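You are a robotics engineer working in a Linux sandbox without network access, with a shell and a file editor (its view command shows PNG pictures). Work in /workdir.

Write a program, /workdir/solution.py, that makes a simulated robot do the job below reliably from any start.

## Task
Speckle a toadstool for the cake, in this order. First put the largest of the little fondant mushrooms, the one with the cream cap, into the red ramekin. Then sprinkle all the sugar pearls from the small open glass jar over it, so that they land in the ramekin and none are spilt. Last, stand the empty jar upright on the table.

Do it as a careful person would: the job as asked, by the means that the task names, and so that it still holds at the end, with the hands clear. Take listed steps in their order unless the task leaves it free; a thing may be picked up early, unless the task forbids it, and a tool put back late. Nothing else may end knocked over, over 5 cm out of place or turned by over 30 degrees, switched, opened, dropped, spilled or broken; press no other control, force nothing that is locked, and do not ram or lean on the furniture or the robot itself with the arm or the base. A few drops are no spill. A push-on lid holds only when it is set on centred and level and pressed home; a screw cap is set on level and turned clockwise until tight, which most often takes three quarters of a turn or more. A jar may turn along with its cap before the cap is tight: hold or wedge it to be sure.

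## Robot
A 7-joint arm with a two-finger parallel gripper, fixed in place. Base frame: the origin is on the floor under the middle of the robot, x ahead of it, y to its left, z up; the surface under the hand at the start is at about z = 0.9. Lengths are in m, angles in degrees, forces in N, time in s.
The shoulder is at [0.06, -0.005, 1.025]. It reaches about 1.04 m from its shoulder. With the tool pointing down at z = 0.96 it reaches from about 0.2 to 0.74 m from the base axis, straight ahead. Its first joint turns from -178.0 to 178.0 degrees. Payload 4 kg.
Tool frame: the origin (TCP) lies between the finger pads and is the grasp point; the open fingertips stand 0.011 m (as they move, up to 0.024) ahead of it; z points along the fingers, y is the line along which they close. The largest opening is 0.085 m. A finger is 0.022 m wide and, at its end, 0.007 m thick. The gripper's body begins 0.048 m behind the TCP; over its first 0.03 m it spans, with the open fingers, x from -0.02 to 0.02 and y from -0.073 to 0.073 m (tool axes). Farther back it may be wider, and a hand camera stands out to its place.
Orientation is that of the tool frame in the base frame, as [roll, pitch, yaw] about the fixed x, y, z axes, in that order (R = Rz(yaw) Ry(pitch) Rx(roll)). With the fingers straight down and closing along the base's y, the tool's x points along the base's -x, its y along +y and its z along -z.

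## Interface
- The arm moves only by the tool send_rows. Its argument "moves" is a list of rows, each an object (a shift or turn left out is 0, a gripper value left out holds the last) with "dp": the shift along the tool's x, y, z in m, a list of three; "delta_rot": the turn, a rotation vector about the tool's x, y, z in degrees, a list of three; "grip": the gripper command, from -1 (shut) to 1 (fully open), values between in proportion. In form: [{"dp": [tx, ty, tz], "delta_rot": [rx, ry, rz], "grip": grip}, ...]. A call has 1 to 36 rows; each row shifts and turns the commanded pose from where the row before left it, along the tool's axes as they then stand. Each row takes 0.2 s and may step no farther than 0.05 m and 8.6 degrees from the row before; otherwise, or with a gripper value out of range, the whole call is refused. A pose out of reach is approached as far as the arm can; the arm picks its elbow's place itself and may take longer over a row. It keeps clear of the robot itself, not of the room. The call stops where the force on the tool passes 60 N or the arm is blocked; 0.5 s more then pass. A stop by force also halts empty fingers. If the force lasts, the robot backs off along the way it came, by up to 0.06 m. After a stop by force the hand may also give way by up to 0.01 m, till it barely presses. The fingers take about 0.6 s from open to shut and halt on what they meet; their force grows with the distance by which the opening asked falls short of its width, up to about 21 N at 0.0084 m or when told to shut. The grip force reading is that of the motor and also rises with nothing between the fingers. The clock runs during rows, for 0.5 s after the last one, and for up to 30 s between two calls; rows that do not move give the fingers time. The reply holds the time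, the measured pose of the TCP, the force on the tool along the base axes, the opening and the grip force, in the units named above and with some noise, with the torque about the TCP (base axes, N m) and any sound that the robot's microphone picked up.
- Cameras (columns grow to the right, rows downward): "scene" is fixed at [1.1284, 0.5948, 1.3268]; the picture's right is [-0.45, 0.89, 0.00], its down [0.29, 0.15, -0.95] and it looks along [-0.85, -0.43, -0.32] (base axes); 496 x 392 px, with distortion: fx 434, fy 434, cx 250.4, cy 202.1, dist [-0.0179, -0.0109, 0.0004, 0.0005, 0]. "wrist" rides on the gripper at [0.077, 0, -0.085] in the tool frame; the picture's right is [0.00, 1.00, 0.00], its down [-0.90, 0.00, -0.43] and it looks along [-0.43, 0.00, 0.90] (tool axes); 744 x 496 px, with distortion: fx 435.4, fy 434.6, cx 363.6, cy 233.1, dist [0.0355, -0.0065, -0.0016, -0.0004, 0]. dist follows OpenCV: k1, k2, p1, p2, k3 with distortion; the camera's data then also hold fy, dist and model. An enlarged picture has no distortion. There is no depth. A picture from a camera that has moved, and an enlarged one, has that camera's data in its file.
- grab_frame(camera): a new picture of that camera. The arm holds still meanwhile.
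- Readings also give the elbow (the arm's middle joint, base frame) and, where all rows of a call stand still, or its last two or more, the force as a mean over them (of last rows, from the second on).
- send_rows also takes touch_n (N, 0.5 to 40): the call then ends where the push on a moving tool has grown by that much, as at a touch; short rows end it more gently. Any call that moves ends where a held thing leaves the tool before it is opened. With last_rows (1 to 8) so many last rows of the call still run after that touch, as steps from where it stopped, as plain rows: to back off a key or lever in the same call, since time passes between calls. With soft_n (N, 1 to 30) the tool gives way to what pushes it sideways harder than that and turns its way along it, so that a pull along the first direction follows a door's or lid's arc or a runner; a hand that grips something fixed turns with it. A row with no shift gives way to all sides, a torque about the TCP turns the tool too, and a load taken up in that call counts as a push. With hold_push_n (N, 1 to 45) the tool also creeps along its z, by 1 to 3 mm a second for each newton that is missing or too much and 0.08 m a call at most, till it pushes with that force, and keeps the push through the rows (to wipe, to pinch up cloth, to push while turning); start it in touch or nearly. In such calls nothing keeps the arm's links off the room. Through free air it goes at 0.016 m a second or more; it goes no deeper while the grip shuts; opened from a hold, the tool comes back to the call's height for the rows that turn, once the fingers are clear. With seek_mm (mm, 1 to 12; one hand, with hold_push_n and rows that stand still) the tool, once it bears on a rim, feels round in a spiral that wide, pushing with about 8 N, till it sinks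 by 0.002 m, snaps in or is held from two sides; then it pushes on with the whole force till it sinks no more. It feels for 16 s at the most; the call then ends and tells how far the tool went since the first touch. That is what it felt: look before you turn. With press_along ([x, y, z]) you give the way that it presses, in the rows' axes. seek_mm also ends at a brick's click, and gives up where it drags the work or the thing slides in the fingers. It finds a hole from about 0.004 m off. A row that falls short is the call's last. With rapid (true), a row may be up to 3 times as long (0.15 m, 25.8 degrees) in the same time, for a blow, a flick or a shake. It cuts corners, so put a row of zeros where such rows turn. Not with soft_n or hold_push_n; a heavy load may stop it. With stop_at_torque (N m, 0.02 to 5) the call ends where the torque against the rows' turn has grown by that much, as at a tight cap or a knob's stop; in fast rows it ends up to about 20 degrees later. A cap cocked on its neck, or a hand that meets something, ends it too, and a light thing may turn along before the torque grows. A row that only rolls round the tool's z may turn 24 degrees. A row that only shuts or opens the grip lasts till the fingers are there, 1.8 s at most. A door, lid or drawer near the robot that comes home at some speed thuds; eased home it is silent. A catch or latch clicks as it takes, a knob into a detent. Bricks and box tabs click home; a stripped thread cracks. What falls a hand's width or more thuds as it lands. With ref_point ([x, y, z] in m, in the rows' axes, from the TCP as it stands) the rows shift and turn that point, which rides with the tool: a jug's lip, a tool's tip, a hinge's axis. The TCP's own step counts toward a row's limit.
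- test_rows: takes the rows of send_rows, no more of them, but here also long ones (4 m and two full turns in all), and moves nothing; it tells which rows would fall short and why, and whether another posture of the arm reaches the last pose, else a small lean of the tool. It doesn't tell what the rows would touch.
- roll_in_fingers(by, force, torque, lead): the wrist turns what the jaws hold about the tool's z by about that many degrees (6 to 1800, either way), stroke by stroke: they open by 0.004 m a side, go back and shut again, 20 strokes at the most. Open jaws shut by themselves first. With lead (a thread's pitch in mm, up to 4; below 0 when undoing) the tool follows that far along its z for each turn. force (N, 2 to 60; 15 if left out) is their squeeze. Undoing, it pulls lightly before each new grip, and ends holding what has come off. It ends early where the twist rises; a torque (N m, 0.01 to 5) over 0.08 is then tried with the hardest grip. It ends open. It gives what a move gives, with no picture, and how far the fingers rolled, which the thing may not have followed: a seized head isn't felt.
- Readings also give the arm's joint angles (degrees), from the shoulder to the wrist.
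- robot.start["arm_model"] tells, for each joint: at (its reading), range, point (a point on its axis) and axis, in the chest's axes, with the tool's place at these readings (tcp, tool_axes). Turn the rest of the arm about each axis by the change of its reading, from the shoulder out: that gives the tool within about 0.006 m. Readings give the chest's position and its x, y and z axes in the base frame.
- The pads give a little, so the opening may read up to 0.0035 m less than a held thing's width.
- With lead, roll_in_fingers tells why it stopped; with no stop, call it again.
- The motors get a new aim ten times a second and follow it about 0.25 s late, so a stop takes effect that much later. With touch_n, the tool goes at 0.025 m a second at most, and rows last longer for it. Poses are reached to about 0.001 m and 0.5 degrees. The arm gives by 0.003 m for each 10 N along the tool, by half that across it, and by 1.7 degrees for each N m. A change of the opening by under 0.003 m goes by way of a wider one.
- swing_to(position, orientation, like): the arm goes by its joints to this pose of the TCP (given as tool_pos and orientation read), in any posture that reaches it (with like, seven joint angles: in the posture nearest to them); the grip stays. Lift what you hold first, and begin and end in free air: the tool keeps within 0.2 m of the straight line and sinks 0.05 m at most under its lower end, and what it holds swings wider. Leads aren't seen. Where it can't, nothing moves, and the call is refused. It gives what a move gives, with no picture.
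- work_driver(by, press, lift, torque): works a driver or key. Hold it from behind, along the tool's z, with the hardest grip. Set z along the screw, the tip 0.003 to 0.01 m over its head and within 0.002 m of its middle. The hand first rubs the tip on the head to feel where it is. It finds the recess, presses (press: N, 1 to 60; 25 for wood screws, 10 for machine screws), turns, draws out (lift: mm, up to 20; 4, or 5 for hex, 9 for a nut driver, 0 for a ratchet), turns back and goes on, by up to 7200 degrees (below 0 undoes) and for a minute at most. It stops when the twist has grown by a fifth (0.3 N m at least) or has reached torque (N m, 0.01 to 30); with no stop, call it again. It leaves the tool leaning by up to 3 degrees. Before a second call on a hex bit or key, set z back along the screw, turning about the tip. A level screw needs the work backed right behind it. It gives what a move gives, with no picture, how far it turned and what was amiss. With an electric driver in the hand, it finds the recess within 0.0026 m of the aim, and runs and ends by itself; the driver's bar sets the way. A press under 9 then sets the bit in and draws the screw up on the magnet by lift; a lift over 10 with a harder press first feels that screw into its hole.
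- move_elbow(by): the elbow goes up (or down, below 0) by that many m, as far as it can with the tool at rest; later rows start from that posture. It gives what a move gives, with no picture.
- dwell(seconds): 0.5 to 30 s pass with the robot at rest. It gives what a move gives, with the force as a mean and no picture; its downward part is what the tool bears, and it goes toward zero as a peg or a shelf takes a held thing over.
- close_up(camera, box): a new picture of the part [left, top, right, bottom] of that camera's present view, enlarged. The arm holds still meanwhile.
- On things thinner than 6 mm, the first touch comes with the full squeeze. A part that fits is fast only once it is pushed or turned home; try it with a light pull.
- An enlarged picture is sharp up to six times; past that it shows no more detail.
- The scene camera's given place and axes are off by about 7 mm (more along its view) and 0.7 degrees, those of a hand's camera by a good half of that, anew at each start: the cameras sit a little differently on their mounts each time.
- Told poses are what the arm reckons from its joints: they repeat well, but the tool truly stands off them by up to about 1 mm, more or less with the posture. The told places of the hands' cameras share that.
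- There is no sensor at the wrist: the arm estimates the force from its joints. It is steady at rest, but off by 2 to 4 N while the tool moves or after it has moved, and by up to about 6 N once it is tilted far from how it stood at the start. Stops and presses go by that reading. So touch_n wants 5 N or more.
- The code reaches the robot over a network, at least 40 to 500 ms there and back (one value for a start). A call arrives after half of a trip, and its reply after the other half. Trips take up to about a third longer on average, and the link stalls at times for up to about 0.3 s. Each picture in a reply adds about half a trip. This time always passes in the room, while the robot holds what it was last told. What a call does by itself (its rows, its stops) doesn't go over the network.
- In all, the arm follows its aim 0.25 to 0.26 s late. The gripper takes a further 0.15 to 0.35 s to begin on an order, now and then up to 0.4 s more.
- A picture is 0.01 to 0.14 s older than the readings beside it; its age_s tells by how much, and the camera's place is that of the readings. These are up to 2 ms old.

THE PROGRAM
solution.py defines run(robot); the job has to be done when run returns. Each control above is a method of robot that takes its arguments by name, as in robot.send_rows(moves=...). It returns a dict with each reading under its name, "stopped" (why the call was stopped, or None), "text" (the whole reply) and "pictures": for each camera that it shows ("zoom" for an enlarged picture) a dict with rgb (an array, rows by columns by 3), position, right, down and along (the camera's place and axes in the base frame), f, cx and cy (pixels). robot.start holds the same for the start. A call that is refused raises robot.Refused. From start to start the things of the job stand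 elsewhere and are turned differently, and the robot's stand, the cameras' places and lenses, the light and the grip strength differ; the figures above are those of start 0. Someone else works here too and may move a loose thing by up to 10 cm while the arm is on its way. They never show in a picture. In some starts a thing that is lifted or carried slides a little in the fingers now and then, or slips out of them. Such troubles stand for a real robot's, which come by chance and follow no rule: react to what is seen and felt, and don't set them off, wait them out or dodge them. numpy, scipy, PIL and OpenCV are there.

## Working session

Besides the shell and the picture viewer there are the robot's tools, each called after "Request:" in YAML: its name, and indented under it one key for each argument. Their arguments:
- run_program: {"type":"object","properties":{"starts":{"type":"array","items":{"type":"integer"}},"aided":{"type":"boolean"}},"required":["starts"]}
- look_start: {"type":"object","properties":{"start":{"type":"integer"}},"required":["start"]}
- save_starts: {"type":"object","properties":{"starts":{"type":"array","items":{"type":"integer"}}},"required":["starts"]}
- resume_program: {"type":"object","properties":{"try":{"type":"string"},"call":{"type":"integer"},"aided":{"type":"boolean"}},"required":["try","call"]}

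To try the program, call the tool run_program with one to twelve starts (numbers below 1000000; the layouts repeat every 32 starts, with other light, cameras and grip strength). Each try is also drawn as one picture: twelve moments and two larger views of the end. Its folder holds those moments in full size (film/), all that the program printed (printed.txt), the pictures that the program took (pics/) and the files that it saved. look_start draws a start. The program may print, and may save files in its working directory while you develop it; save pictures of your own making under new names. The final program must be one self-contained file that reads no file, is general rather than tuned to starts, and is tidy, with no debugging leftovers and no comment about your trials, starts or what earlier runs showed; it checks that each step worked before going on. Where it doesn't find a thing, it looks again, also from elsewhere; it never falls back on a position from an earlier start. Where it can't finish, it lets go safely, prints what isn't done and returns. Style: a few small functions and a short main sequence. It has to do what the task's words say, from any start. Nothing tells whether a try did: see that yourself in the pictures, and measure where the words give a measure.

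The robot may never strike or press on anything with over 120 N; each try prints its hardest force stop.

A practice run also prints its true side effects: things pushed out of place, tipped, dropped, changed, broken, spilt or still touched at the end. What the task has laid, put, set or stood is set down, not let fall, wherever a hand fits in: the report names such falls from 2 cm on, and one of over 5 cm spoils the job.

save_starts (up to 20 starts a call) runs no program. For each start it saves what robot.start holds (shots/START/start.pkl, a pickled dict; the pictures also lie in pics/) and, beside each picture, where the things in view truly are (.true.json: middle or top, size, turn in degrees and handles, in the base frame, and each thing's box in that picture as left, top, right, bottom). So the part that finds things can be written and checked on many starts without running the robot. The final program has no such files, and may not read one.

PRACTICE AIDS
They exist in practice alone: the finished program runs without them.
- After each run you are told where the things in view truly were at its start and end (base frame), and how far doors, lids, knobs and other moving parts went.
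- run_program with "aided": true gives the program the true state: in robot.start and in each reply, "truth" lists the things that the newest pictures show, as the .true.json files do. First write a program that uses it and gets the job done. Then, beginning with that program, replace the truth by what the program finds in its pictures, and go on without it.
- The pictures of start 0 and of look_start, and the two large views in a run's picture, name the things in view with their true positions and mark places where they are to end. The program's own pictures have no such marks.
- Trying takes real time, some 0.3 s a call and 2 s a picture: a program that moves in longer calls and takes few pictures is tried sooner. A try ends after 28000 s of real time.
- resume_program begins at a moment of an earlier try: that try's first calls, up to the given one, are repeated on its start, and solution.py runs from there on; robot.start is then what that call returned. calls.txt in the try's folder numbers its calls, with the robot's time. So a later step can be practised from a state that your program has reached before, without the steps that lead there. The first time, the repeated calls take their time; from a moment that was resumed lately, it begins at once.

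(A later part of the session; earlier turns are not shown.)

Request:
run_program:
  starts: [1049,1046,1043,10]
  aided: true

```text
start 1049: the program ran to its end; ended at 227 s after 151 calls; force stops 0; side effects: none; picture: runs/069_start1049/film.png
truly, at the start (base frame, m): fondant mushroom middle [0.542, -0.009, 0.913], turned -150.0 degrees; ramekin middle [0.53, 0.344, 0.923], turned -124.0 degrees; open jar of sugar pearls middle [0.561, 0.145, 0.942], turned 54.0 degrees; work table top [0.544, 0.361, 0.9], turned 135.0 degrees; wide paintbrush middle [0.249, 0.247, 0.909], turned 63.0 degrees; unpainted meringue drop middle [0.225, 0.268, 0.912], turned 143.0 degrees; unpainted meringue drop middle [0.276, 0.269, 0.909], turned 146.0 degrees; unpainted meringue drop middle [0.257, 0.313, 0.909], turned 147.0 degrees; unpainted meringue drop middle [0.26, 0.228, 0.91], turned 131.0 degrees; meringue stem middle [0.242, 0.321, 0.906], turned 139.0 degrees; unpainted meringue drop middle [0.189, 0.297, 0.91], turned 137.0 degrees; pink painted meringue drop middle [0.182, 0.269, 0.912], turned 131.0 degrees; unpainted meringue drop middle [0.244, 0.369, 0.912], turned 123.0 degrees; unpainted meringue drop middle [0.278, 0.358, 0.908], turned 129.0 degrees; meringue stem middle [0.173, 0.24, 0.909], turned 141.0 degrees; unpainted meringue drop middle [0.185, 0.328, 0.908], turned 130.0 degrees
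truly, at the end (base frame, m): fondant mushroom middle [0.623, 0.366, 0.921], turned -137.0 degrees; ramekin middle [0.619, 0.371, 0.923], turned -123.0 degrees; open jar of sugar pearls middle [0.714, 0.293, 0.942], turned 40.0 degrees; work table top [0.544, 0.361, 0.9], turned 135.0 degrees; unpainted meringue drop middle [0.418, 0.397, 0.909], turned 144.0 degrees; unpainted meringue drop middle [0.38, 0.363, 0.909], turned 144.0 degrees; unpainted meringue mushroom cap middle [0.415, 0.438, 0.91], turned 133.0 degrees; unpainted meringue mushroom cap middle [0.374, 0.414, 0.911], turned 139.0 degrees; unpainted meringue mushroom cap middle [0.333, 0.334, 0.91], turned 137.0 degrees; paint plate middle [0.376, 0.159, 0.91], turned 135.0 degrees; unpainted meringue drop middle [0.366, 0.458, 0.91], turned 145.0 degrees; chocolatey teaspoon middle [0.431, 0.079, 0.924], turned 119.0 degrees; unpainted meringue drop middle [0.343, 0.453, 0.91], turned 143.0 degrees; unpainted meringue mushroom cap middle [0.308, 0.407, 0.91], turned 125.0 degrees; unpainted meringue drop middle [0.276, 0.269, 0.909], turned 146.0 degrees; ganache lump middle [0.382, 0.089, 0.921], turned -173.0 degrees
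truly, parts that move: phone side button slides from 0 (shut) to 1 (open) mm: -0 at the start, -0 to -0 on the way, -0 at the end; blue plunger slides from 0 (shut) to 5 (open) mm: -0 at the start, -0 to -0 on the way, -0 at the end

start 1046: the program ran to its end; ended at 228 s after 163 calls; force stops 0; side effects: none; picture: runs/069_start1046/film.png
truly, at the start (base frame, m): fondant mushroom middle [0.506, 0.098, 0.913], turned -150.0 degrees; ramekin middle [0.669, 0.424, 0.923], turned -8.0 degrees; open jar of sugar pearls middle [0.27, 0.089, 0.942], turned -53.0 degrees; work table top [0.509, 0.467, 0.9], turned 135.0 degrees; ganache lump middle [0.347, 0.196, 0.921], turned -173.0 degrees; fine paintbrush middle [0.49, 0.049, 0.904], turned -170.0 degrees; chocolatey teaspoon middle [0.395, 0.185, 0.924], turned 119.0 degrees; phone side button middle [0.466, -0.067, 0.905], slid to -0.0 (shut 0.0, open 0.001); fondant mushroom middle [0.545, 0.085, 0.907], turned 155.0 degrees; fondant mushroom middle [0.56, 0.118, 0.908], turned -39.0 degrees; phone middle [0.511, -0.083, 0.905], turned 128.0 degrees; blue plunger middle [0.607, 0.078, 0.931], slid to -0.0 (shut 0.0, open 0.005); white chocolate button middle [0.556, 0.141, 0.904], turned 135.0 degrees; paint plate middle [0.341, 0.265, 0.91], turned 135.0 degrees; fondant mushroom middle [0.592, 0.025, 0.91], turned -21.0 degrees; white chocolate button middle [0.571, 0.138, 0.904], turned 135.0 degrees
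truly, at the end (base frame, m): fondant mushroom middle [0.674, 0.42, 0.921], turned -139.0 degrees; ramekin middle [0.669, 0.424, 0.923], turned -8.0 degrees; open jar of sugar pearls middle [0.617, 0.316, 0.942], turned -87.0 degrees; work table top [0.509, 0.467, 0.9], turned 135.0 degrees; cling film scrap middle [0.638, 0.202, 0.903], its own corners [[0.681, 0.218, 0.905], [0.603, 0.232, 0.901], [0.598, 0.184, 0.907], [0.671, 0.172, 0.907]], 92% lying open; white chocolate button middle [0.581, 0.167, 0.904], turned 135.0 degrees; fondant mushroom middle [0.56, 0.118, 0.908], turned -39.0 degrees; chocolatey teaspoon middle [0.395, 0.185, 0.924], turned 119.0 degrees; unpainted meringue drop middle [0.383, 0.504, 0.909], turned 144.0 degrees; paint plate middle [0.341, 0.265, 0.91], turned 135.0 degrees; unpainted meringue drop middle [0.344, 0.469, 0.909], turned 144.0 degrees; unpainted meringue mushroom cap middle [0.38, 0.544, 0.91], turned 133.0 degrees; ganache lump middle [0.347, 0.196, 0.921], turned -173.0 degrees; fondant mushroom middle [0.545, 0.085, 0.907], turned 155.0 degrees; baking paper sheet middle [0.706, 0.115, 0.9], its own corners [[0.955, 0.134, 0.9], [0.725, 0.364, 0.904], [0.456, 0.096, 0.9], [0.687, -0.135, 0.9]], 100% lying open; flower plunger mould middle [0.607, 0.078, 0.913], turned 135.0 degrees
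truly, parts that move: phone side button slides from 0 (shut) to 1 (open) mm: -0 at the start, -0 to -0 on the way, -0 at the end; blue plunger slides from 0 (shut) to 5 (open) mm: -0 at the start, -0 to -0 on the way, -0 at the end

start 1043: the program ran to its end; ended at 247 s after 177 calls; force stops 0; side effects: none; picture: runs/069_start1043/film.png
truly, at the start (base frame, m): fondant mushroom middle [0.542, 0.062, 0.913], turned -150.0 degrees; ramekin middle [0.576, 0.342, 0.923], turned 78.0 degrees; open jar of sugar pearls middle [0.346, 0.016, 0.942], turned -21.0 degrees; work table top [0.544, 0.431, 0.9], turned 135.0 degrees; ganache lump middle [0.382, 0.16, 0.921], turned -173.0 degrees; chocolatey teaspoon middle [0.431, 0.15, 0.924], turned 119.0 degrees; paint plate middle [0.376, 0.23, 0.91], turned 135.0 degrees; white chocolate chunk middle [0.216, 0.144, 0.906], turned 147.0 degrees; fine paintbrush middle [0.526, 0.014, 0.904], turned -170.0 degrees; unpainted meringue drop middle [0.26, 0.298, 0.91], turned 131.0 degrees; fondant mushroom middle [0.595, 0.083, 0.908], turned -39.0 degrees; fondant mushroom middle [0.58, 0.049, 0.907], turned 155.0 degrees; white chocolate button middle [0.591, 0.106, 0.904], turned 135.0 degrees; wide paintbrush middle [0.249, 0.318, 0.909], turned 63.0 degrees; unpainted meringue drop middle [0.276, 0.34, 0.909], turned 146.0 degrees; white chocolate button middle [0.606, 0.103, 0.904], turned 135.0 degrees
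truly, at the end (base frame, m): fondant mushroom middle [0.578, 0.34, 0.921], turned -141.0 degrees; ramekin middle [0.576, 0.342, 0.923], turned 78.0 degrees; open jar of sugar pearls middle [0.699, 0.325, 0.942], turned -39.0 degrees; work table top [0.544, 0.431, 0.9], turned 135.0 degrees; chocolatey teaspoon middle [0.431, 0.15, 0.924], turned 119.0 degrees; paint plate middle [0.376, 0.23, 0.91], turned 135.0 degrees; ganache lump middle [0.382, 0.16, 0.921], turned -173.0 degrees; unpainted meringue drop middle [0.38, 0.434, 0.909], turned 144.0 degrees; unpainted meringue mushroom cap middle [0.333, 0.405, 0.91], turned 137.0 degrees; unpainted meringue drop middle [0.418, 0.468, 0.909], turned 144.0 degrees; white chocolate button middle [0.617, 0.132, 0.904], turned 135.0 degrees; white chocolate button middle [0.591, 0.106, 0.904], turned 135.0 degrees; unpainted meringue drop middle [0.276, 0.34, 0.909], turned 146.0 degrees; meringue stem middle [0.347, 0.452, 0.908], turned 137.0 degrees; white chocolate button middle [0.606, 0.103, 0.904], turned 135.0 degrees; fondant mushroom middle [0.595, 0.083, 0.908], turned -39.0 degrees
truly, parts that move: phone side button slides from 0 (shut) to 1 (open) mm: -0 at the start, -0 to -0 on the way, -0 at the end; blue plunger slides from 0 (shut) to 5 (open) mm: -0 at the start, -0 to -0 on the way, -0 at the end

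start 10: the program ran to its end; ended at 210 s after 152 calls; force stops 0; side effects: none; picture: runs/069_start10/film.png
truly, at the start (base frame, m): fondant mushroom middle [0.506, -0.044, 0.913], turned -150.0 degrees; ramekin middle [0.521, 0.337, 0.923], turned -161.0 degrees; open jar of sugar pearls middle [0.514, 0.091, 0.942], turned 134.0 degrees; work table top [0.509, 0.325, 0.9], turned 135.0 degrees; paint plate middle [0.341, 0.124, 0.91], turned 135.0 degrees; chocolatey teaspoon middle [0.395, 0.044, 0.924], turned 119.0 degrees; unpainted meringue drop middle [0.344, 0.328, 0.909], turned 144.0 degrees; unpainted meringue mushroom cap middle [0.297, 0.299, 0.91], turned 137.0 degrees; ganache lump middle [0.347, 0.054, 0.921], turned -173.0 degrees; unpainted meringue drop middle [0.383, 0.362, 0.909], turned 144.0 degrees; meringue stem middle [0.312, 0.346, 0.908], turned 137.0 degrees; unpainted meringue drop middle [0.241, 0.234, 0.909], turned 146.0 degrees; unpainted meringue mushroom cap middle [0.338, 0.379, 0.911], turned 139.0 degrees; wide paintbrush middle [0.214, 0.212, 0.909], turned 63.0 degrees; unpainted meringue mushroom cap middle [0.38, 0.403, 0.91], turned 133.0 degrees; unpainted meringue mushroom cap middle [0.273, 0.372, 0.91], turned 125.0 degrees
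truly, at the end (base frame, m): fondant mushroom middle [0.522, 0.334, 0.921], turned -137.0 degrees; ramekin middle [0.521, 0.337, 0.923], turned -161.0 degrees; open jar of sugar pearls middle [0.621, 0.268, 0.942], turned 132.0 degrees; work table top [0.509, 0.325, 0.9], turned 135.0 degrees; unpainted meringue drop middle [0.383, 0.362, 0.909], turned 144.0 degrees; unpainted meringue drop middle [0.344, 0.328, 0.909], turned 144.0 degrees; unpainted meringue mushroom cap middle [0.38, 0.403, 0.91], turned 133.0 degrees; unpainted meringue mushroom cap middle [0.297, 0.299, 0.91], turned 137.0 degrees; unpainted meringue mushroom cap middle [0.338, 0.379, 0.911], turned 139.0 degrees; meringue stem middle [0.312, 0.346, 0.908], turned 137.0 degrees; paint plate middle [0.341, 0.124, 0.91], turned 135.0 degrees; unpainted meringue drop middle [0.331, 0.423, 0.91], turned 145.0 degrees; unpainted meringue mushroom cap middle [0.273, 0.372, 0.91], turned 125.0 degrees; unpainted meringue drop middle [0.308, 0.417, 0.91], turned 143.0 degrees; unpainted meringue drop middle [0.241, 0.234, 0.909], turned 146.0 degrees; chocolatey teaspoon middle [0.395, 0.044, 0.924], turned 119.0 degrees
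truly, parts that move: phone side button slides from 0 (shut) to 1 (open) mm: -0 at the start, -0 to -0 on the way, -0 at the end; blue plunger slides from 0 (shut) to 5 (open) mm: -0 at the start, -0 to -0 on the way, -0 at the end
```

```bash
cd /workdir && ls && ls runs | tail -8 && wc -l main.py solution.py && cat main.py
```

```text
D.py
P.py
aided.py
cap.sh
cap2.sh
e1.py
e2.py
e3.py
g1.py
g2.py
g3.py
g4.py
g5.py
h.py
harness.py
k.py
k2.py
lg.py
lib0.py
lift.sh
m.png
main.py
main_v1.py
main_v2.py
main_v3.py
mk.sh
mo.py
mont.py
o2.py
off.py
pics
pin.sh
pl.py
pm.sh
runs
rv.py
shots
sm.sh
solution.py
st.sh
st2.sh
st3.sh
start0
stub_last.py
t1.py
t10.py
t11.py
t12.py
t2.py
t3.py
t4.py
t5.py
t6.py
t7.py
t8.py
t9.py
tab.py
tr.sh
trace.txt
v
067_start1055
067_start1061
067_start1084
068_start1049
069_start10
069_start1043
069_start1046
069_start1049
  797 main.py
  890 solution.py
 1687 total
"""Put the cream mushroom in the ramekin, pour the sugar pearls over it, stand the empty jar down.

Everything is found with the wrist camera. A "spot" is the point on the table under a thing.
"""
import itertools
from collections import namedtuple

import cv2
import numpy as np
from scipy import ndimage, optimize, sparse
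from scipy.spatial.transform import Rotation

TABLE = 0.9
UP = np.array([0.0, 0.0, 1.0])
SHOULDER = np.array([0.06, 0.0, TABLE])      # the first joint's axis, at table height
WORK_AREA = np.array([0.4, 0.0, TABLE]), 0.62  # middle and half width
LENS, LENS_DIP = np.array([0.077, 0.0, -0.085]), 25.5
FINGERTIP = 0.024                            # ahead of the TCP when nearly shut
STEM_WIDTH = 0.01
RAMEKIN_RADIUS, RAMEKIN_HEIGHT, RAMEKIN_FLOOR = 0.045, 0.046, 0.008
JAR_RADIUS, JAR_HEIGHT, JAR_MOUTH, PEARL_LEVEL = 0.0295, 0.085, 0.025, 0.021
JAR_GRIP_HEIGHT, JAR_GRIP_DIP = 0.042, 30
CARRY_HEIGHT = 0.018                         # a jar that slips from here stays between the pads
OVER_RAMEKIN, OVER_JAR = RAMEKIN_HEIGHT + 0.012, JAR_HEIGHT + 0.025
MAP_CELL = 0.002
# Tilt of the jar, and its lip's place: before the ramekin's middle and above the table.
POUR = np.array([[0, 0.070, 0.106], [30, 0.042, 0.098], [60, 0.020, 0.087], [90, 0.012, 0.066],
                 [110, 0.012, 0.060], [120, 0.012, 0.062], [132, 0.012, 0.072]])


class Trouble(Exception):
    """A step did not work out and has to be begun again."""


# ---------------------------------------------------------------- geometry

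def unit(azimuth):
    return np.array([np.cos(np.radians(azimuth)), np.sin(np.radians(azimuth)), 0.0])


def bearing(point):
    return np.degrees(np.arctan2(point[1] - SHOULDER[1], point[0] - SHOULDER[0]))


def apart(a, b=SHOULDER):
    """Level distance, by default from the shoulder."""
    return np.linalg.norm((a - b)[..., :2], axis=-1)


def turned(axis, degrees):
    return Rotation.from_rotvec(axis * degrees, degrees=True).as_matrix()


def hand(azimuth, dip):
    """Tool axes with the fingers toward the azimuth, dipped below level, and the camera on top."""
    return turned(UP, azimuth) @ turned(unit(90), 90 + dip) @ np.diag([-1.0, -1.0, 1.0])


def camera_pose(eye, dip):
    axes = hand(bearing(eye), dip - LENS_DIP)
    return eye - axes @ LENS, axes


def lathe(*profile):
    """Points on a body of revolution, from (radius, height) pairs."""
    return np.array([r * unit(a) + z * UP for r, z in profile for a in range(0, 360, 6)])


def grid(middle, half, cell):
    steps = np.arange(-round(half / cell), round(half / cell) + 1) * cell
    return middle + np.stack(np.broadcast_arrays(steps[None, :], steps[:, None], 0.0), axis=-1)


def rows_through(poses, step, turn):
    rows = []
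    for (start, axes), (end, end_axes) in zip(poses, poses[1:]):
        twist = Rotation.from_matrix(axes.T @ end_axes).as_rotvec(degrees=True)
        count = int(np.ceil(max(1, np.linalg.norm(end - start) / step, np.linalg.norm(twist) / turn)))
        for i in range(count):
            shift = (axes @ turned(twist, i / count)).T @ (end - start)
            rows.append({"dp": (shift / count).tolist(), "delta_rot": (twist / count).tolist()})
    return rows


# ---------------------------------------------------------------- pictures

def blur(image, sigma):
    return cv2.GaussianBlur(image, (0, 0), sigma)


def disc(radius):
    return cv2.getStructuringElement(cv2.MORPH_ELLIPSE, (2 * radius + 1, 2 * radius + 1))


class Camera:
    """What is learnt about the wrist camera: its offset on the mount and the table's tints in it."""

    def __init__(self):
        self.mount, self.table_tints = np.zeros(6), np.zeros(3)

    def calibrate(self, views):
        """Make rays to the same mark meet, and meet on the table."""
        self.table_tints += np.median(np.vstack([v.tints()[v.clear][::20] for v in views]), axis=0)
        pairs = [shared_marks(a, b) for a, b in itertools.combinations(views, 2)
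                 if apart(a.pose[0], b.pose[0]) < 0.3]

        def misfit(mount):
            self.mount = mount
            prior = np.repeat(mount * [0.1, 0.1, 0.1, 0.05, 0.05, 0.05], 30)
            return np.concatenate([prior] + [ray_misfit(*pair) for pair in pairs if pair])

        for scale in (0.002, 0.0005):
            self.mount = optimize.least_squares(misfit, self.mount, loss="cauchy", f_scale=scale,
                                                x_scale=0.003).x


class View:
    """An undistorted wrist picture; `clear` is the part that the fingers do not hide."""

    def __init__(self, picture, camera, opening):
        self.camera = camera
        self.told = (np.array(picture["position"]),
                     np.column_stack([picture[k] for k in ("right", "down", "along")]))
        self.f = np.array([picture["f"], picture.get("fy", picture["f"])])
        self.c = np.array([picture["cx"], picture["cy"]])
        matrix = np.array([[self.f[0], 0, self.c[0]], [0, self.f[1], self.c[1]], [0, 0, 1]])
        rgb = cv2.undistort(picture["rgb"], matrix, np.array(picture.get("dist", [0.0] * 5)))
        self.logs = np.log(rgb + np.float32(8))
        self.grey = self.logs.mean(axis=2)
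        x, y = np.meshgrid(*[(np.arange(rgb.shape[1 - i]) - self.c[i]) / self.f[i] for i in (0, 1)])
        self.inside = ndimage.minimum_filter(rgb.any(axis=2), 11, mode="constant")
        self.clear = self.inside & ((y < 0.09) | ((abs(x) < 0.3) & (opening > 0.08)))

    @property
    def pose(self):
        (eye, axes), mount = self.told, self.camera.mount
        return eye + axes @ mount[:3], axes @ Rotation.from_rotvec(mount[3:]).as_matrix()

    def pixels(self, points):
        eye, axes = self.pose
        local = (points - eye) @ axes
        return np.float32(local[..., :2] / np.maximum(local[..., 2:], 1e-3) * self.f + self.c)

    def rays(self, pixels):
        return np.c_[(pixels - self.c) / self.f, np.ones(len(pixels))] @ self.pose[1].T

    def sample(self, image, points):
        return cv2.remap(np.float32(image), self.pixels(points), None, cv2.INTER_LINEAR)

    def tints(self):
        """How much redder, yellower and warmer than the table each pixel is."""
        weights = np.float32([[1, -1.5, 0.5], [-1.5, 2.5, -1], [1, 0, -1]])
        return blur(self.logs, 1) @ weights.T - np.float32(self.camera.table_tints)


def shared_marks(a, b):
    """Pixels of the same patches of table in two views, or None."""
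    points = grid(np.r_[(a.pose[0] + b.pose[0])[:2] / 2, TABLE], 0.25, 0.001)
    both = ndimage.minimum_filter(a.sample(a.clear, points) * b.sample(b.clear, points), 31, mode="constant")
    start = np.float32(np.argwhere(both[::14, ::14] > 0.9)[:, ::-1] * 14)
    if len(start) < 20:
        return None
    grains = []
    for view in (a, b):
        grey = view.sample(view.grey, points)
        detail = blur(grey, 1) - blur(grey, 4)
        grains.append(np.uint8(np.clip(128 + 40 * detail / np.sqrt(blur(detail ** 2, 5) + 4e-6), 0, 255)))
    there = cv2.calcOpticalFlowPyrLK(*grains, start, None, winSize=(31, 31), maxLevel=2)[0]
    back, _, error = cv2.calcOpticalFlowPyrLK(*grains[::-1], there, None, winSize=(31, 31), maxLevel=2)
    good = (np.linalg.norm(back - start, axis=1) < 0.3) & (error[:, 0] < 22)
    return a, b, *[view.pixels(points[0, 0] + 0.001 * np.pad(cells[good], [(0, 0), (0, 1)]))
                   for view, cells in ((a, start), (b, there))]


def ray_misfit(a, b, pixels_a, pixels_b):
    """The gaps between paired rays, and their weighted heights above the table where they cross."""
    ray_a, ray_b, base = a.rays(pixels_a), b.rays(pixels_b), b.pose[0] - a.pose[0]
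    normal = np.cross(ray_a, ray_b)
    size = np.linalg.norm(normal, axis=1)
    depth = np.sum(np.cross(base, ray_b) * normal, axis=1) / size ** 2
    return np.r_[normal @ base / size, 0.4 * (a.pose[0][2] + depth * ray_a[:, 2] - TABLE)]


def overlay(views, images, points):
    """The mean of each image channel at these points over the views that see them, and how many do."""
    total = sum(v.sample(np.dstack([image, v.clear]) * v.clear[..., None], points)
                for v, image in zip(views, images))
    *sums, count = np.moveaxis(total, 2, 0)
    return *(sums / np.maximum(count, 1)), count


# ---------------------------------------------------------------- finding things

def not_red(view):
    return -np.interp(view.tints()[..., 0], [0.05, 0.25], [0, 1])


def cream(view):
    _, yellow, warm = np.moveaxis(view.tints(), 2, 0)
    return np.interp(yellow, [0.015, 0.055], [0, 1]) * np.interp(warm, [-0.3, -0.2, 0.1, 0.2], [0, 1, 1, 0])


def speckle(view):
    """Grey, with pearl-sized detail in every direction."""
    eye, axes = view.pose
    per_mm = 0.001 * view.f[0] * max(-axes[2, 2], 0.5) / (eye[2] - TABLE - PEARL_LEVEL)
    gy, gx = np.gradient(blur(view.grey, 0.6 * per_mm) - blur(view.grey, 2 * per_mm))
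    xx, xy, yy = (blur(product, 2 * per_mm) for product in (gx * gx, gx * gy, gy * gy))
    weakest = np.sqrt(np.maximum(xx + yy - np.hypot(xx - yy, 2 * xy), 0)) * per_mm
    return np.interp(weakest, [0.009, 0.024], [0, 1]) * np.interp(view.tints()[..., 2], [-0.11, -0.05], [1, 0])


def mushroom_shape(yaw):
    """Cap and stem of the large mushroom: on its side with the cap toward the yaw, else cap down."""
    cap = lathe(*[(0.0148 * np.cos(a), 0.0095 + 0.006 * np.sin(a)) for a in np.radians(range(-75, 76, 25))])
    stem = lathe((STEM_WIDTH / 2, -0.0175), (STEM_WIDTH / 2, 0.0095))
    if yaw is None:
        return [0.0155 * UP - part for part in (cap, stem)]
    return [0.0105 * UP + part @ (turned(UP, yaw) @ turned(unit(90), 69)).T for part in (cap, stem)]


# A thing shows as its feature inside its outline (to the depth `inner`) but not around it (`outer`).
# A yaw of None stands for a posture that is round when seen from above.
Thing = namedtuple("Thing", "name feature shape height inner outer yaws")
MUSHROOM = Thing("the mushroom", cream, mushroom_shape, 0.012, 1, 0.004, [None, *range(0, 360, 15)])
RAMEKIN = Thing("the ramekin", not_red, lambda _: [lathe((0.0422, 0.045))], 0.045, 0.004, 0.003, [None])
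PEARLS = Thing("the jar of pearls", speckle, lambda _: [lathe((0.025, 0.005), (0.025, 0.022))],
               0.016, 1, 0.012, [None])


def template(thing, yaw, sight, cell):
    """The thing's outline as seen along `sight`, as a filter for a level map at its height."""
    parts = thing.shape(yaw)
    half = int((abs(np.vstack(parts)[:, :2]).max() + 0.022) / cell)
    inside = np.zeros((2 * half + 1, 2 * half + 1), np.uint8)
    for points in parts:
        flat = (points - (points[:, 2:] - thing.height) * sight / sight[2])[:, :2] / cell + half
        cv2.fillConvexPoly(inside, cv2.convexHull(np.int32(flat * 16)), 1, shift=4)
    plus = (inside == 1) & (ndimage.distance_transform_edt(inside) * cell <= thing.inner)
    minus = (inside == 0) & (ndimage.distance_transform_edt(1 - inside) * cell <= thing.outer)
    return np.float32(plus / plus.sum() - minus / minus.sum())


def locate(thing, views, spot, within, least, skip=()):
    """The thing's spot and yaw, searched coarsely and then finely; it must score at least `least`."""
    images, yaws = [thing.feature(v) for v in views], thing.yaws
    for half, cell in ((within, 0.0015), (0.004, 0.0005)):
        points = grid(spot + thing.height * UP, half + 0.06, cell)
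        weights = [v.sample(v.clear, points[::20, ::20]).mean() + 1e-6 for v in views]
        sight = points.mean(axis=(0, 1)) - np.average([v.pose[0] for v in views], axis=0, weights=weights)
        shown = overlay(views, images, points)[0]
        scores = np.array([cv2.filter2D(shown, -1, template(thing, yaw, sight, cell)) for yaw in yaws])
        scores *= np.all([apart(points, spot) <= half] + [apart(points, s) > 0.02 for s in skip], axis=0)
        best, row, column = np.unravel_index(scores.argmax(), scores.shape)
        spot, yaw = points[row, column] - thing.height * UP, yaws[best]
        yaws = [None] if yaw is None else yaw + np.arange(-12, 13, 3)
    if scores.max() < least:
        raise Trouble(f"{thing.name} is not to be seen")
    return spot, yaw


def standing_jar(view, spot):
    """The spot, near this one, above which the edge of a level mouth shows at the jar's height."""
    gy, gx = np.gradient(blur(view.grey, 1.2))
    edges = (gx + 1j * gy) ** 2 / (gx ** 2 + gy ** 2 + 0.004 ** 2)
    spots = grid(spot, 0.018, 0.0005).reshape(-1, 1, 3)
    rims = spots + lathe((JAR_MOUTH, JAR_HEIGHT))
    along = np.angle(np.gradient(view.pixels(rims) @ [1, 1j], axis=1))
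    seen = view.sample(blur(edges.real, 2), rims) + 1j * view.sample(blur(edges.imag, 2), rims)
    scores = -np.real(seen * np.exp(-2j * along)).mean(axis=1)
    if scores.max() < 0.35:
        raise Trouble("the jar is not seen to stand upright")
    return spots[scores.argmax(), 0]


def pearl_share(view, middle, radius):
    """How much of a level disc shows pearls: speckle that is made of small dark spots."""
    points = grid(middle, radius + 0.01, 0.0004)
    spots = cv2.morphologyEx(view.sample(blur(view.grey, 1), points), cv2.MORPH_BLACKHAT, disc(7))
    shown = view.sample(speckle(view), points) * (cv2.morphologyEx(spots, cv2.MORPH_OPEN, disc(3)) > 0.05)
    return shown[(apart(points, middle) <= radius) & (view.sample(view.inside, points) == 1)].mean()


# ---------------------------------------------------------------- the way across the table

def widened(image, radius):
    return cv2.dilate(np.float32(image), disc(round(radius / MAP_CELL)))


def depth_cues(view):
    """Per pixel: whether it is deep blue, whether it lies on an edge, its fine detail, and that squared."""
    shades = blur(view.logs, 1.1) @ np.float32([[0.33, 0.33, 0.33], [1.5, 0, -1.5]]).T
    steps = cv2.morphologyEx(shades, cv2.MORPH_GRADIENT, disc(3))
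    detail = blur(view.grey, 1) - blur(view.grey, 4)
    detail /= np.sqrt(blur(detail ** 2, 4) + 0.02 ** 2)
    return np.dstack([view.tints()[..., 2] < -0.4, steps.max(axis=2) > 0.1, detail, detail ** 2])


def clutter_heights(views, points):
    """Space is empty where plain table shows through it, or well above where the views agree.

    The blue tools have too little detail for that; they fill all space that every view sees as blue.
    """
    cues, levels = [depth_cues(v) for v in views], np.arange(0, 0.05, 0.003)
    (tools, filled), agreement = np.zeros((2, *points.shape[:2]), np.float32), []
    for level in levels:
< truncated lines 379-519 >
...m, thing, found, stand_off, least):
    """Go to the pose `stand_off(spot, yaw)` and look, until the thing is where it was expected."""
    for _ in range(4):
        arm.reach(stand_off(*found), step=0.03)
        expected, found = found[0], locate(thing, [arm.look()], found[0], 0.12, least)
        if apart(found[0], expected) < 0.006:
            return found
    raise Trouble(f"{thing.name} does not stay in one place")


def still_there(thing, view, spot, least):
    """The thing's fresh spot; Trouble if it has been moved."""
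    fresh, _ = locate(thing, [view], spot, 0.03, least)
    if apart(fresh, spot) > 0.012:
        raise Trouble(f"{thing.name} has been moved")
    return fresh


# ---------------------------------------------------------------- the mushroom

def stem_grasp(spot, yaw, above=0.0):
    """The pose, fingers down, that pinches the stem well clear of the cap."""
    if yaw is None:
        return spot + (FINGERTIP + 0.017 + above) * UP, hand(bearing(spot), 90)
    heading = yaw if unit(yaw) @ unit(bearing(spot)) > 0 else yaw + 180
    return spot - 0.014 * unit(yaw) + (FINGERTIP + 0.003 + above) * UP, hand(heading, 90)


def pinching(arm, least=1.4):
    return arm.now["grip_force"] > least and 0.007 < arm.now["opening"] < 0.011


def pinch_mushroom(arm, spot, yaw):
    """Fondant is easily crushed, so ask for barely less than the stem's width until a light grip lasts.

    Short strokes overshoot, so each closing starts well open. Gives the mushroom's points in the tool frame.
    """
    arm.grip(0.026)
    arm.reach(stem_grasp(spot, yaw, 0.025), step=0.02)
    arm.reach(stem_grasp(spot, yaw), step=0.005, touch_n=7)
    for width in STEM_WIDTH * (0.885 - 0.125 * np.linspace(-0.6, 1, 40) ** 3):
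        arm.grip(width)
        if pinching(arm):
            arm.wait(1.5)
        if pinching(arm):
            position, axes = arm.pose
            return (np.vstack(mushroom_shape(yaw)) + spot - position) @ axes
        arm.grip(0.022)
    raise Trouble("the mushroom is not in the fingers")


def holding(arm, held):
    """Whether the mushroom is felt between the fingers or, as the grip is light, at least seen there."""
    if pinching(arm, 0.6):
        return True
    view, (position, axes) = arm.look(), arm.pose
    return arm.now["opening"] < 0.011 and view.sample(cream(view), position + held[None] @ axes.T).mean() > 0.3


def check_hold(arm, held):
    if not holding(arm, held):
        raise Trouble("the mushroom has slipped")


def carry_height(views, start, goal):
    """Low, unless the jar, which is taller than the other things, may be in the way."""
    try:
        jar, _ = locate(PEARLS, views, *WORK_AREA, 0.5)
        if apart(np.linspace(start, goal), jar).min() > 0.17:
            return OVER_RAMEKIN
    except Trouble:
        pass
    return OVER_JAR


def in_ramekin(held, ramekin, height=RAMEKIN_FLOOR + 0.003):
    """The pose that has the held points at this height in or over the ramekin, the fingers clear of its rim."""
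    axes = hand(bearing(ramekin), np.interp(apart(ramekin), [0.6, 0.8], [90, 65]))
    points = np.vstack([held, [[0.011, 0, FINGERTIP], [-0.011, 0, FINGERTIP], [0, 0, -0.03]]]) @ axes.T
    middle = (points.min(axis=0) + points.max(axis=0)) / 2
    floor = ramekin + np.r_[-middle[:2], RAMEKIN_FLOOR - points[:, 2].min()]
    return floor + (height - RAMEKIN_FLOOR) * axes[:, 2] / axes[2, 2], axes


def lower_into_ramekin(arm, held, ramekin, height):
    """Come in at the height, look once more from just over the rim, and go down feeling for it."""
    ramekin, _ = close_in(arm, RAMEKIN, (ramekin, None), lambda at, _: in_ramekin(held, at, height), 0.25)
    if height > OVER_RAMEKIN:
        arm.reach(in_ramekin(held, ramekin, OVER_RAMEKIN), step=0.01)
        ramekin = still_there(RAMEKIN, arm.look(), ramekin, 0.2)
    check_hold(arm, held)
    arm.reach(in_ramekin(held, ramekin), step=0.005, touch_n=7)
    return ramekin


def bring_to_ramekin(arm, held, ramekin, height):
    """Hold the mushroom on the ramekin's floor; a moved ramekin is sought nearby and then all over."""
    for attempt in range(3):
        try:
            if attempt:
                rings = np.clip(apart(ramekin) - np.array([0.05, 0.15]), 0.25, 0.72)
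                views = arm.sweep(rings, bearing(ramekin), 6, 0.35) if attempt == 1 else arm.survey(1)
                ramekin, height = locate(RAMEKIN, views, *WORK_AREA, 0.25)[0], OVER_JAR
            return lower_into_ramekin(arm, held, ramekin, height)
        except Trouble:
            arm.back_off(0.06)
            check_hold(arm, held)
    raise Trouble("the ramekin is not to be reached")


def release_mushroom(arm, ramekin):
    """Let go and see that the mushroom lies in the ramekin."""
    arm.grip(0.02)
    arm.back_off(0.085)
    arm.grip(0.085)
    view = arm.look()
    locate(MUSHROOM, [view], still_there(RAMEKIN, view, ramekin, 0.2) + RAMEKIN_FLOOR * UP, 0.03, 0.4)


def put_mushroom_in(arm, attempt, lookalikes):
    views = arm.survey(attempt)
    if attempt == 0:
        arm.camera.calibrate(views)
    ramekin, _ = locate(RAMEKIN, views, *WORK_AREA, 0.25)
    found = locate(MUSHROOM, views, *WORK_AREA, 0.4, lookalikes[-2:])
    if apart(found[0], ramekin) < 0.035:
        return
    lookalikes.append(found[0])
    spot, yaw = close_in(arm, MUSHROOM, found, lambda *at: stem_grasp(*at, 0.085), 0.72)
    lookalikes.pop()
    height = carry_height(views, spot, ramekin)
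    held = pinch_mushroom(arm, spot, yaw)
    try:
        arm.reach(stem_grasp(spot, yaw, height), step=0.015)
        check_hold(arm, held)
        ramekin = bring_to_ramekin(arm, held, ramekin, height)
    except Trouble:
        if holding(arm, held):
            arm.back_off(0.05)
            arm.go(stem_grasp(spot, yaw, OVER_JAR))
            arm.go(stem_grasp(spot, yaw), step=0.01, touch_n=7)
        raise
    release_mushroom(arm, ramekin)


# ---------------------------------------------------------------- the jar

class Jar:
    """The jar as the hand takes it: from the right (side 1) or left (-1), round its middle."""

    def __init__(self, arm, side):
        self.arm, self.side, self.slid = arm, side, np.zeros(3)

    def heading(self, base):
        return bearing(base) + self.side * np.interp(apart(base), [0.2, 0.5, 0.8], [105, 80, 45])

    def pose(self, base, heading=None, tilt=np.eye(3), back=0.0):
        """The tool's pose for a place of the jar's base; `slid` is the base's shift in the tool frame."""
        axes = tilt @ hand(self.heading(base) if heading is None else heading, JAR_GRIP_DIP)
        return base + JAR_GRIP_HEIGHT * tilt @ UP - axes @ (self.slid + back * UP), axes

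    def held(self):
        return 0.05 < self.arm.now["opening"] < 0.064

    def spot(self):
        position, axes = self.arm.pose
        return np.r_[(position + axes @ self.slid)[:2], TABLE]

    def approach(self, spot):
        """Swing the hand round beside the jar, the elbow high, and look."""
        position, axes = self.pose(spot + 0.08 * UP, back=0.14)
        wrist, side = position - 0.3 * axes[:, 2], self.side
        posture = [bearing(wrist) - 15 * side, 45, -25 * side, 100, -30 * side, 80, 140 * side]
        self.arm.swing((position, axes), posture)
        return close_in(self.arm, PEARLS, (spot, None), lambda at, _: self.pose(at + 0.08 * UP, back=0.14), 0.5)[0]

    def take(self, spot):
        self.arm.reach(self.pose(spot), step=0.015)
        self.arm.grip(0)
        if not self.held():
            raise Trouble("the jar is not in the fingers")

    def find_and_take(self, spot):
        """Take the full jar and keep a picture of how the pearls sit in the hand. Gives its spot."""
        spot, _ = close_in(self.arm, PEARLS, (spot, None), lambda at, _: self.pose(at, back=0.085), 0.5)
        self.arm.reach(self.pose(spot, back=0.04), step=0.015)
        still_there(PEARLS, self.arm.look(), spot, 0.4)
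        self.take(spot)
        self.first = self.arm.look(), spot + PEARL_LEVEL * UP, self.arm.pose[1]
        return spot

    def sits_well(self, view):
        """Measure the slide in the fingers by the pearls' pattern; False if it is large or unknown."""
        first, pearls, axes = self.first
        pattern = first.sample(first.grey, grid(pearls, 0.015, 0.0003))
        fits = []
        for sunk in np.arange(-0.002, 0.0165, 0.001):
            points = grid(pearls - sunk * UP, 0.027, 0.0003)
            scores = cv2.matchTemplate(first.sample(view.grey, points), pattern, cv2.TM_CCOEFF_NORMED)
            row, column = np.add(np.unravel_index(scores.argmax(), scores.shape), len(pattern) // 2)
            fits.append((scores.max(), points[row, column] - pearls))
        score, shift = max(fits, key=lambda fit: fit[0])
        if score < 0.5 or np.linalg.norm(shift) > 0.011:
            return False
        self.slid = shift @ axes * [1, 0, 1]
        return True

    def set_down(self):
        """Lower the jar until it touches, let go and draw back. Gives its spot."""
        (position, axes), spot = self.arm.pose, self.spot()
        if self.held():
            self.arm.go((np.r_[position[:2], TABLE + JAR_GRIP_HEIGHT - 0.01], axes), step=0.003, touch_n=6)
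        self.arm.grip(0.085)
        self.arm.back_off(0.085)
        self.slid = np.zeros(3)
        return spot

    def pour_azimuth(self, ramekin):
        return bearing(ramekin) + 108 * self.side

    def beside(self, ramekin):
        """The spot from which the pour begins."""
        return ramekin - (POUR[0, 1] + JAR_MOUTH) * unit(self.pour_azimuth(ramekin))

    def pour_pose(self, ramekin, angle):
        """The jar tipped forward by the angle; far out, the hand twists to stay within reach."""
        azimuth = self.pour_azimuth(ramekin)
        twist = self.side * np.interp(apart(ramekin), [0.5, 0.65, 0.75, 0.83], [0, 15, 30, 45])
        heading = np.interp(angle, [0, 60], [self.heading(self.beside(ramekin)), azimuth - twist])
        before, above = (np.interp(angle, POUR[:, 0], POUR[:, i]) for i in (1, 2))
        tilt = turned(unit(azimuth + 90), angle)
        lip = ramekin - before * unit(azimuth) + above * UP
        return self.pose(lip - tilt @ (JAR_MOUTH * unit(azimuth) + JAR_HEIGHT * UP), heading, tilt)

    def tilt(self):
        upright = hand(0, JAR_GRIP_DIP).T @ UP
        return np.degrees(np.arccos(np.clip((self.arm.pose[1] @ upright)[2], -1, 1)))


def carry(arm, jar, way, ramekin):
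    """Carry the jar in short stages and look after each. False if it slips in the fingers."""
    for stage in [way[:1]] + [way[i:i + 4] for i in range(1, len(way), 4)]:
        arm.reach(*[jar.pose(base) for base in stage], step=0.014, turn=4)
        view = arm.look()
        if not jar.sits_well(view):
            return False
        if view.sample(view.clear, ramekin + np.array(RAMEKIN.shape(None))).mean() > 0.7:
            still_there(RAMEKIN, view, ramekin, 0.2)
    return True


def pour(arm, jar, ramekin):
    """Tip the jar slowly with its lip low over the ramekin, and bring it upright again."""
    try:
        arm.reach(*[jar.pour_pose(ramekin, angle) for angle in (0, 30, 60)], step=0.015, turn=5)
        ramekin = still_there(RAMEKIN, arm.look(), ramekin, 0.2)
        arm.reach(*[jar.pour_pose(ramekin, angle) for angle in (75, 90)], step=0.01, turn=4)
        arm.go(*[jar.pour_pose(ramekin, angle) for angle in (100, 110, 120, 132)], step=0.01, turn=1.2)
        arm.wait(1.0)
    finally:
        arm.go(*[jar.pour_pose(ramekin, angle) for angle in (120, 110, 90, 60, 30, 0) if angle < jar.tilt() + 1],
               step=0.02, turn=7)


def empty_jar(arm, jar, ramekin, onward):
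    """Pour and look into the jar at the end of the way onward.

    Pearls stay in a jar that has turned in the fingers, so it is then stood down and taken afresh.
    """
    for attempt in range(3):
        if attempt:
            spot = jar.set_down()
            jar.take(standing_jar(arm.look(), spot))
            arm.reach(*[jar.pose(base) for base in onward[::-1]], step=0.02, turn=5)
        pour(arm, jar, ramekin)
        arm.reach(*[jar.pose(base) for base in onward], step=0.02, turn=5)
        if pearl_share(arm.look(), onward[-1] + 0.005 * UP, JAR_MOUTH) < 0.008:
            return
    print("Not done: some pearls seem to be left in the jar.")


def find_jar(arm, attempt):
    """The spots of jar and ramekin, and a map of the ground between them."""
    def both(views):
        ramekin, _ = locate(RAMEKIN, views, *WORK_AREA, 0.25)
        return locate(PEARLS, views, *WORK_AREA, 0.5, [ramekin])[0], ramekin

    overview = arm.survey(attempt)
    closer = arm.survey_between(*both(overview))
    spots = both(closer)
    return *spots, Ground(overview + closer, *spots)


def sprinkle_pearls(arm, attempt):
    """Fetch the jar, empty it over the ramekin and stand it down. Gives both their spots."""
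    home, ramekin, ground = find_jar(arm, attempt)
    jar = Jar(arm, 1 if bearing(home) < bearing(ramekin) + 15 else -1)
    spot, beside = jar.approach(home), jar.beside(ramekin)
    try:
        for _ in range(8):
            if carry(arm, jar, ground.route(jar.find_and_take(spot), beside), ramekin):
                break
            spot = jar.set_down()
        else:
            raise Trouble("the jar keeps slipping")
        empty_jar(arm, jar, ramekin, ground.route(beside, ground.room_near(beside, home)))
    except Trouble:
        if jar.held():
            arm.go(*[jar.pose(base) for base in ground.retreat(jar.spot(), home, ramekin)], step=0.015, turn=4)
        jar.set_down()
        raise
    return ramekin, jar.set_down()


def check_result(arm, ramekin, jar_spot):
    """Look at the jar and into the ramekin, which also takes the hand clear of both."""
    try:
        standing_jar(arm.look(), jar_spot)
    except Trouble as trouble:
        print(f"Not confirmed: {trouble}.")
    view = arm.look_from(ramekin - 0.1 * unit(bearing(ramekin)) + 0.32 * UP, 78)
    if pearl_share(view, ramekin + 0.015 * UP, 0.03) < 0.15:
        print("Not confirmed: the pearls are not seen in the ramekin.")


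def persist(arm, step, *arguments):
    """Do a step, beginning again from a new look round if it goes wrong."""
    for attempt in range(5):
        try:
            return step(arm, attempt, *arguments)
        except Trouble as trouble:
            print(f"Attempt {attempt + 1}: {trouble}")
            if arm.now["opening"] < 0.02:
                arm.grip(0.026)
            if arm.pose[0][2] < TABLE + 0.07:
                arm.back_off(0.08)
            arm.rise()
            arm.grip(0.085)
    raise Trouble


def run(robot):
    arm = Arm(robot)
    undone = "the mushroom is not in the ramekin and the pearls are not poured"
    try:
        persist(arm, put_mushroom_in, [])
        undone = "the pearls are not all poured"
        arm.grip(0.085)
        check_result(arm, *persist(arm, sprinkle_pearls))
    except Trouble:
        print(f"Not done: {undone}.")
```

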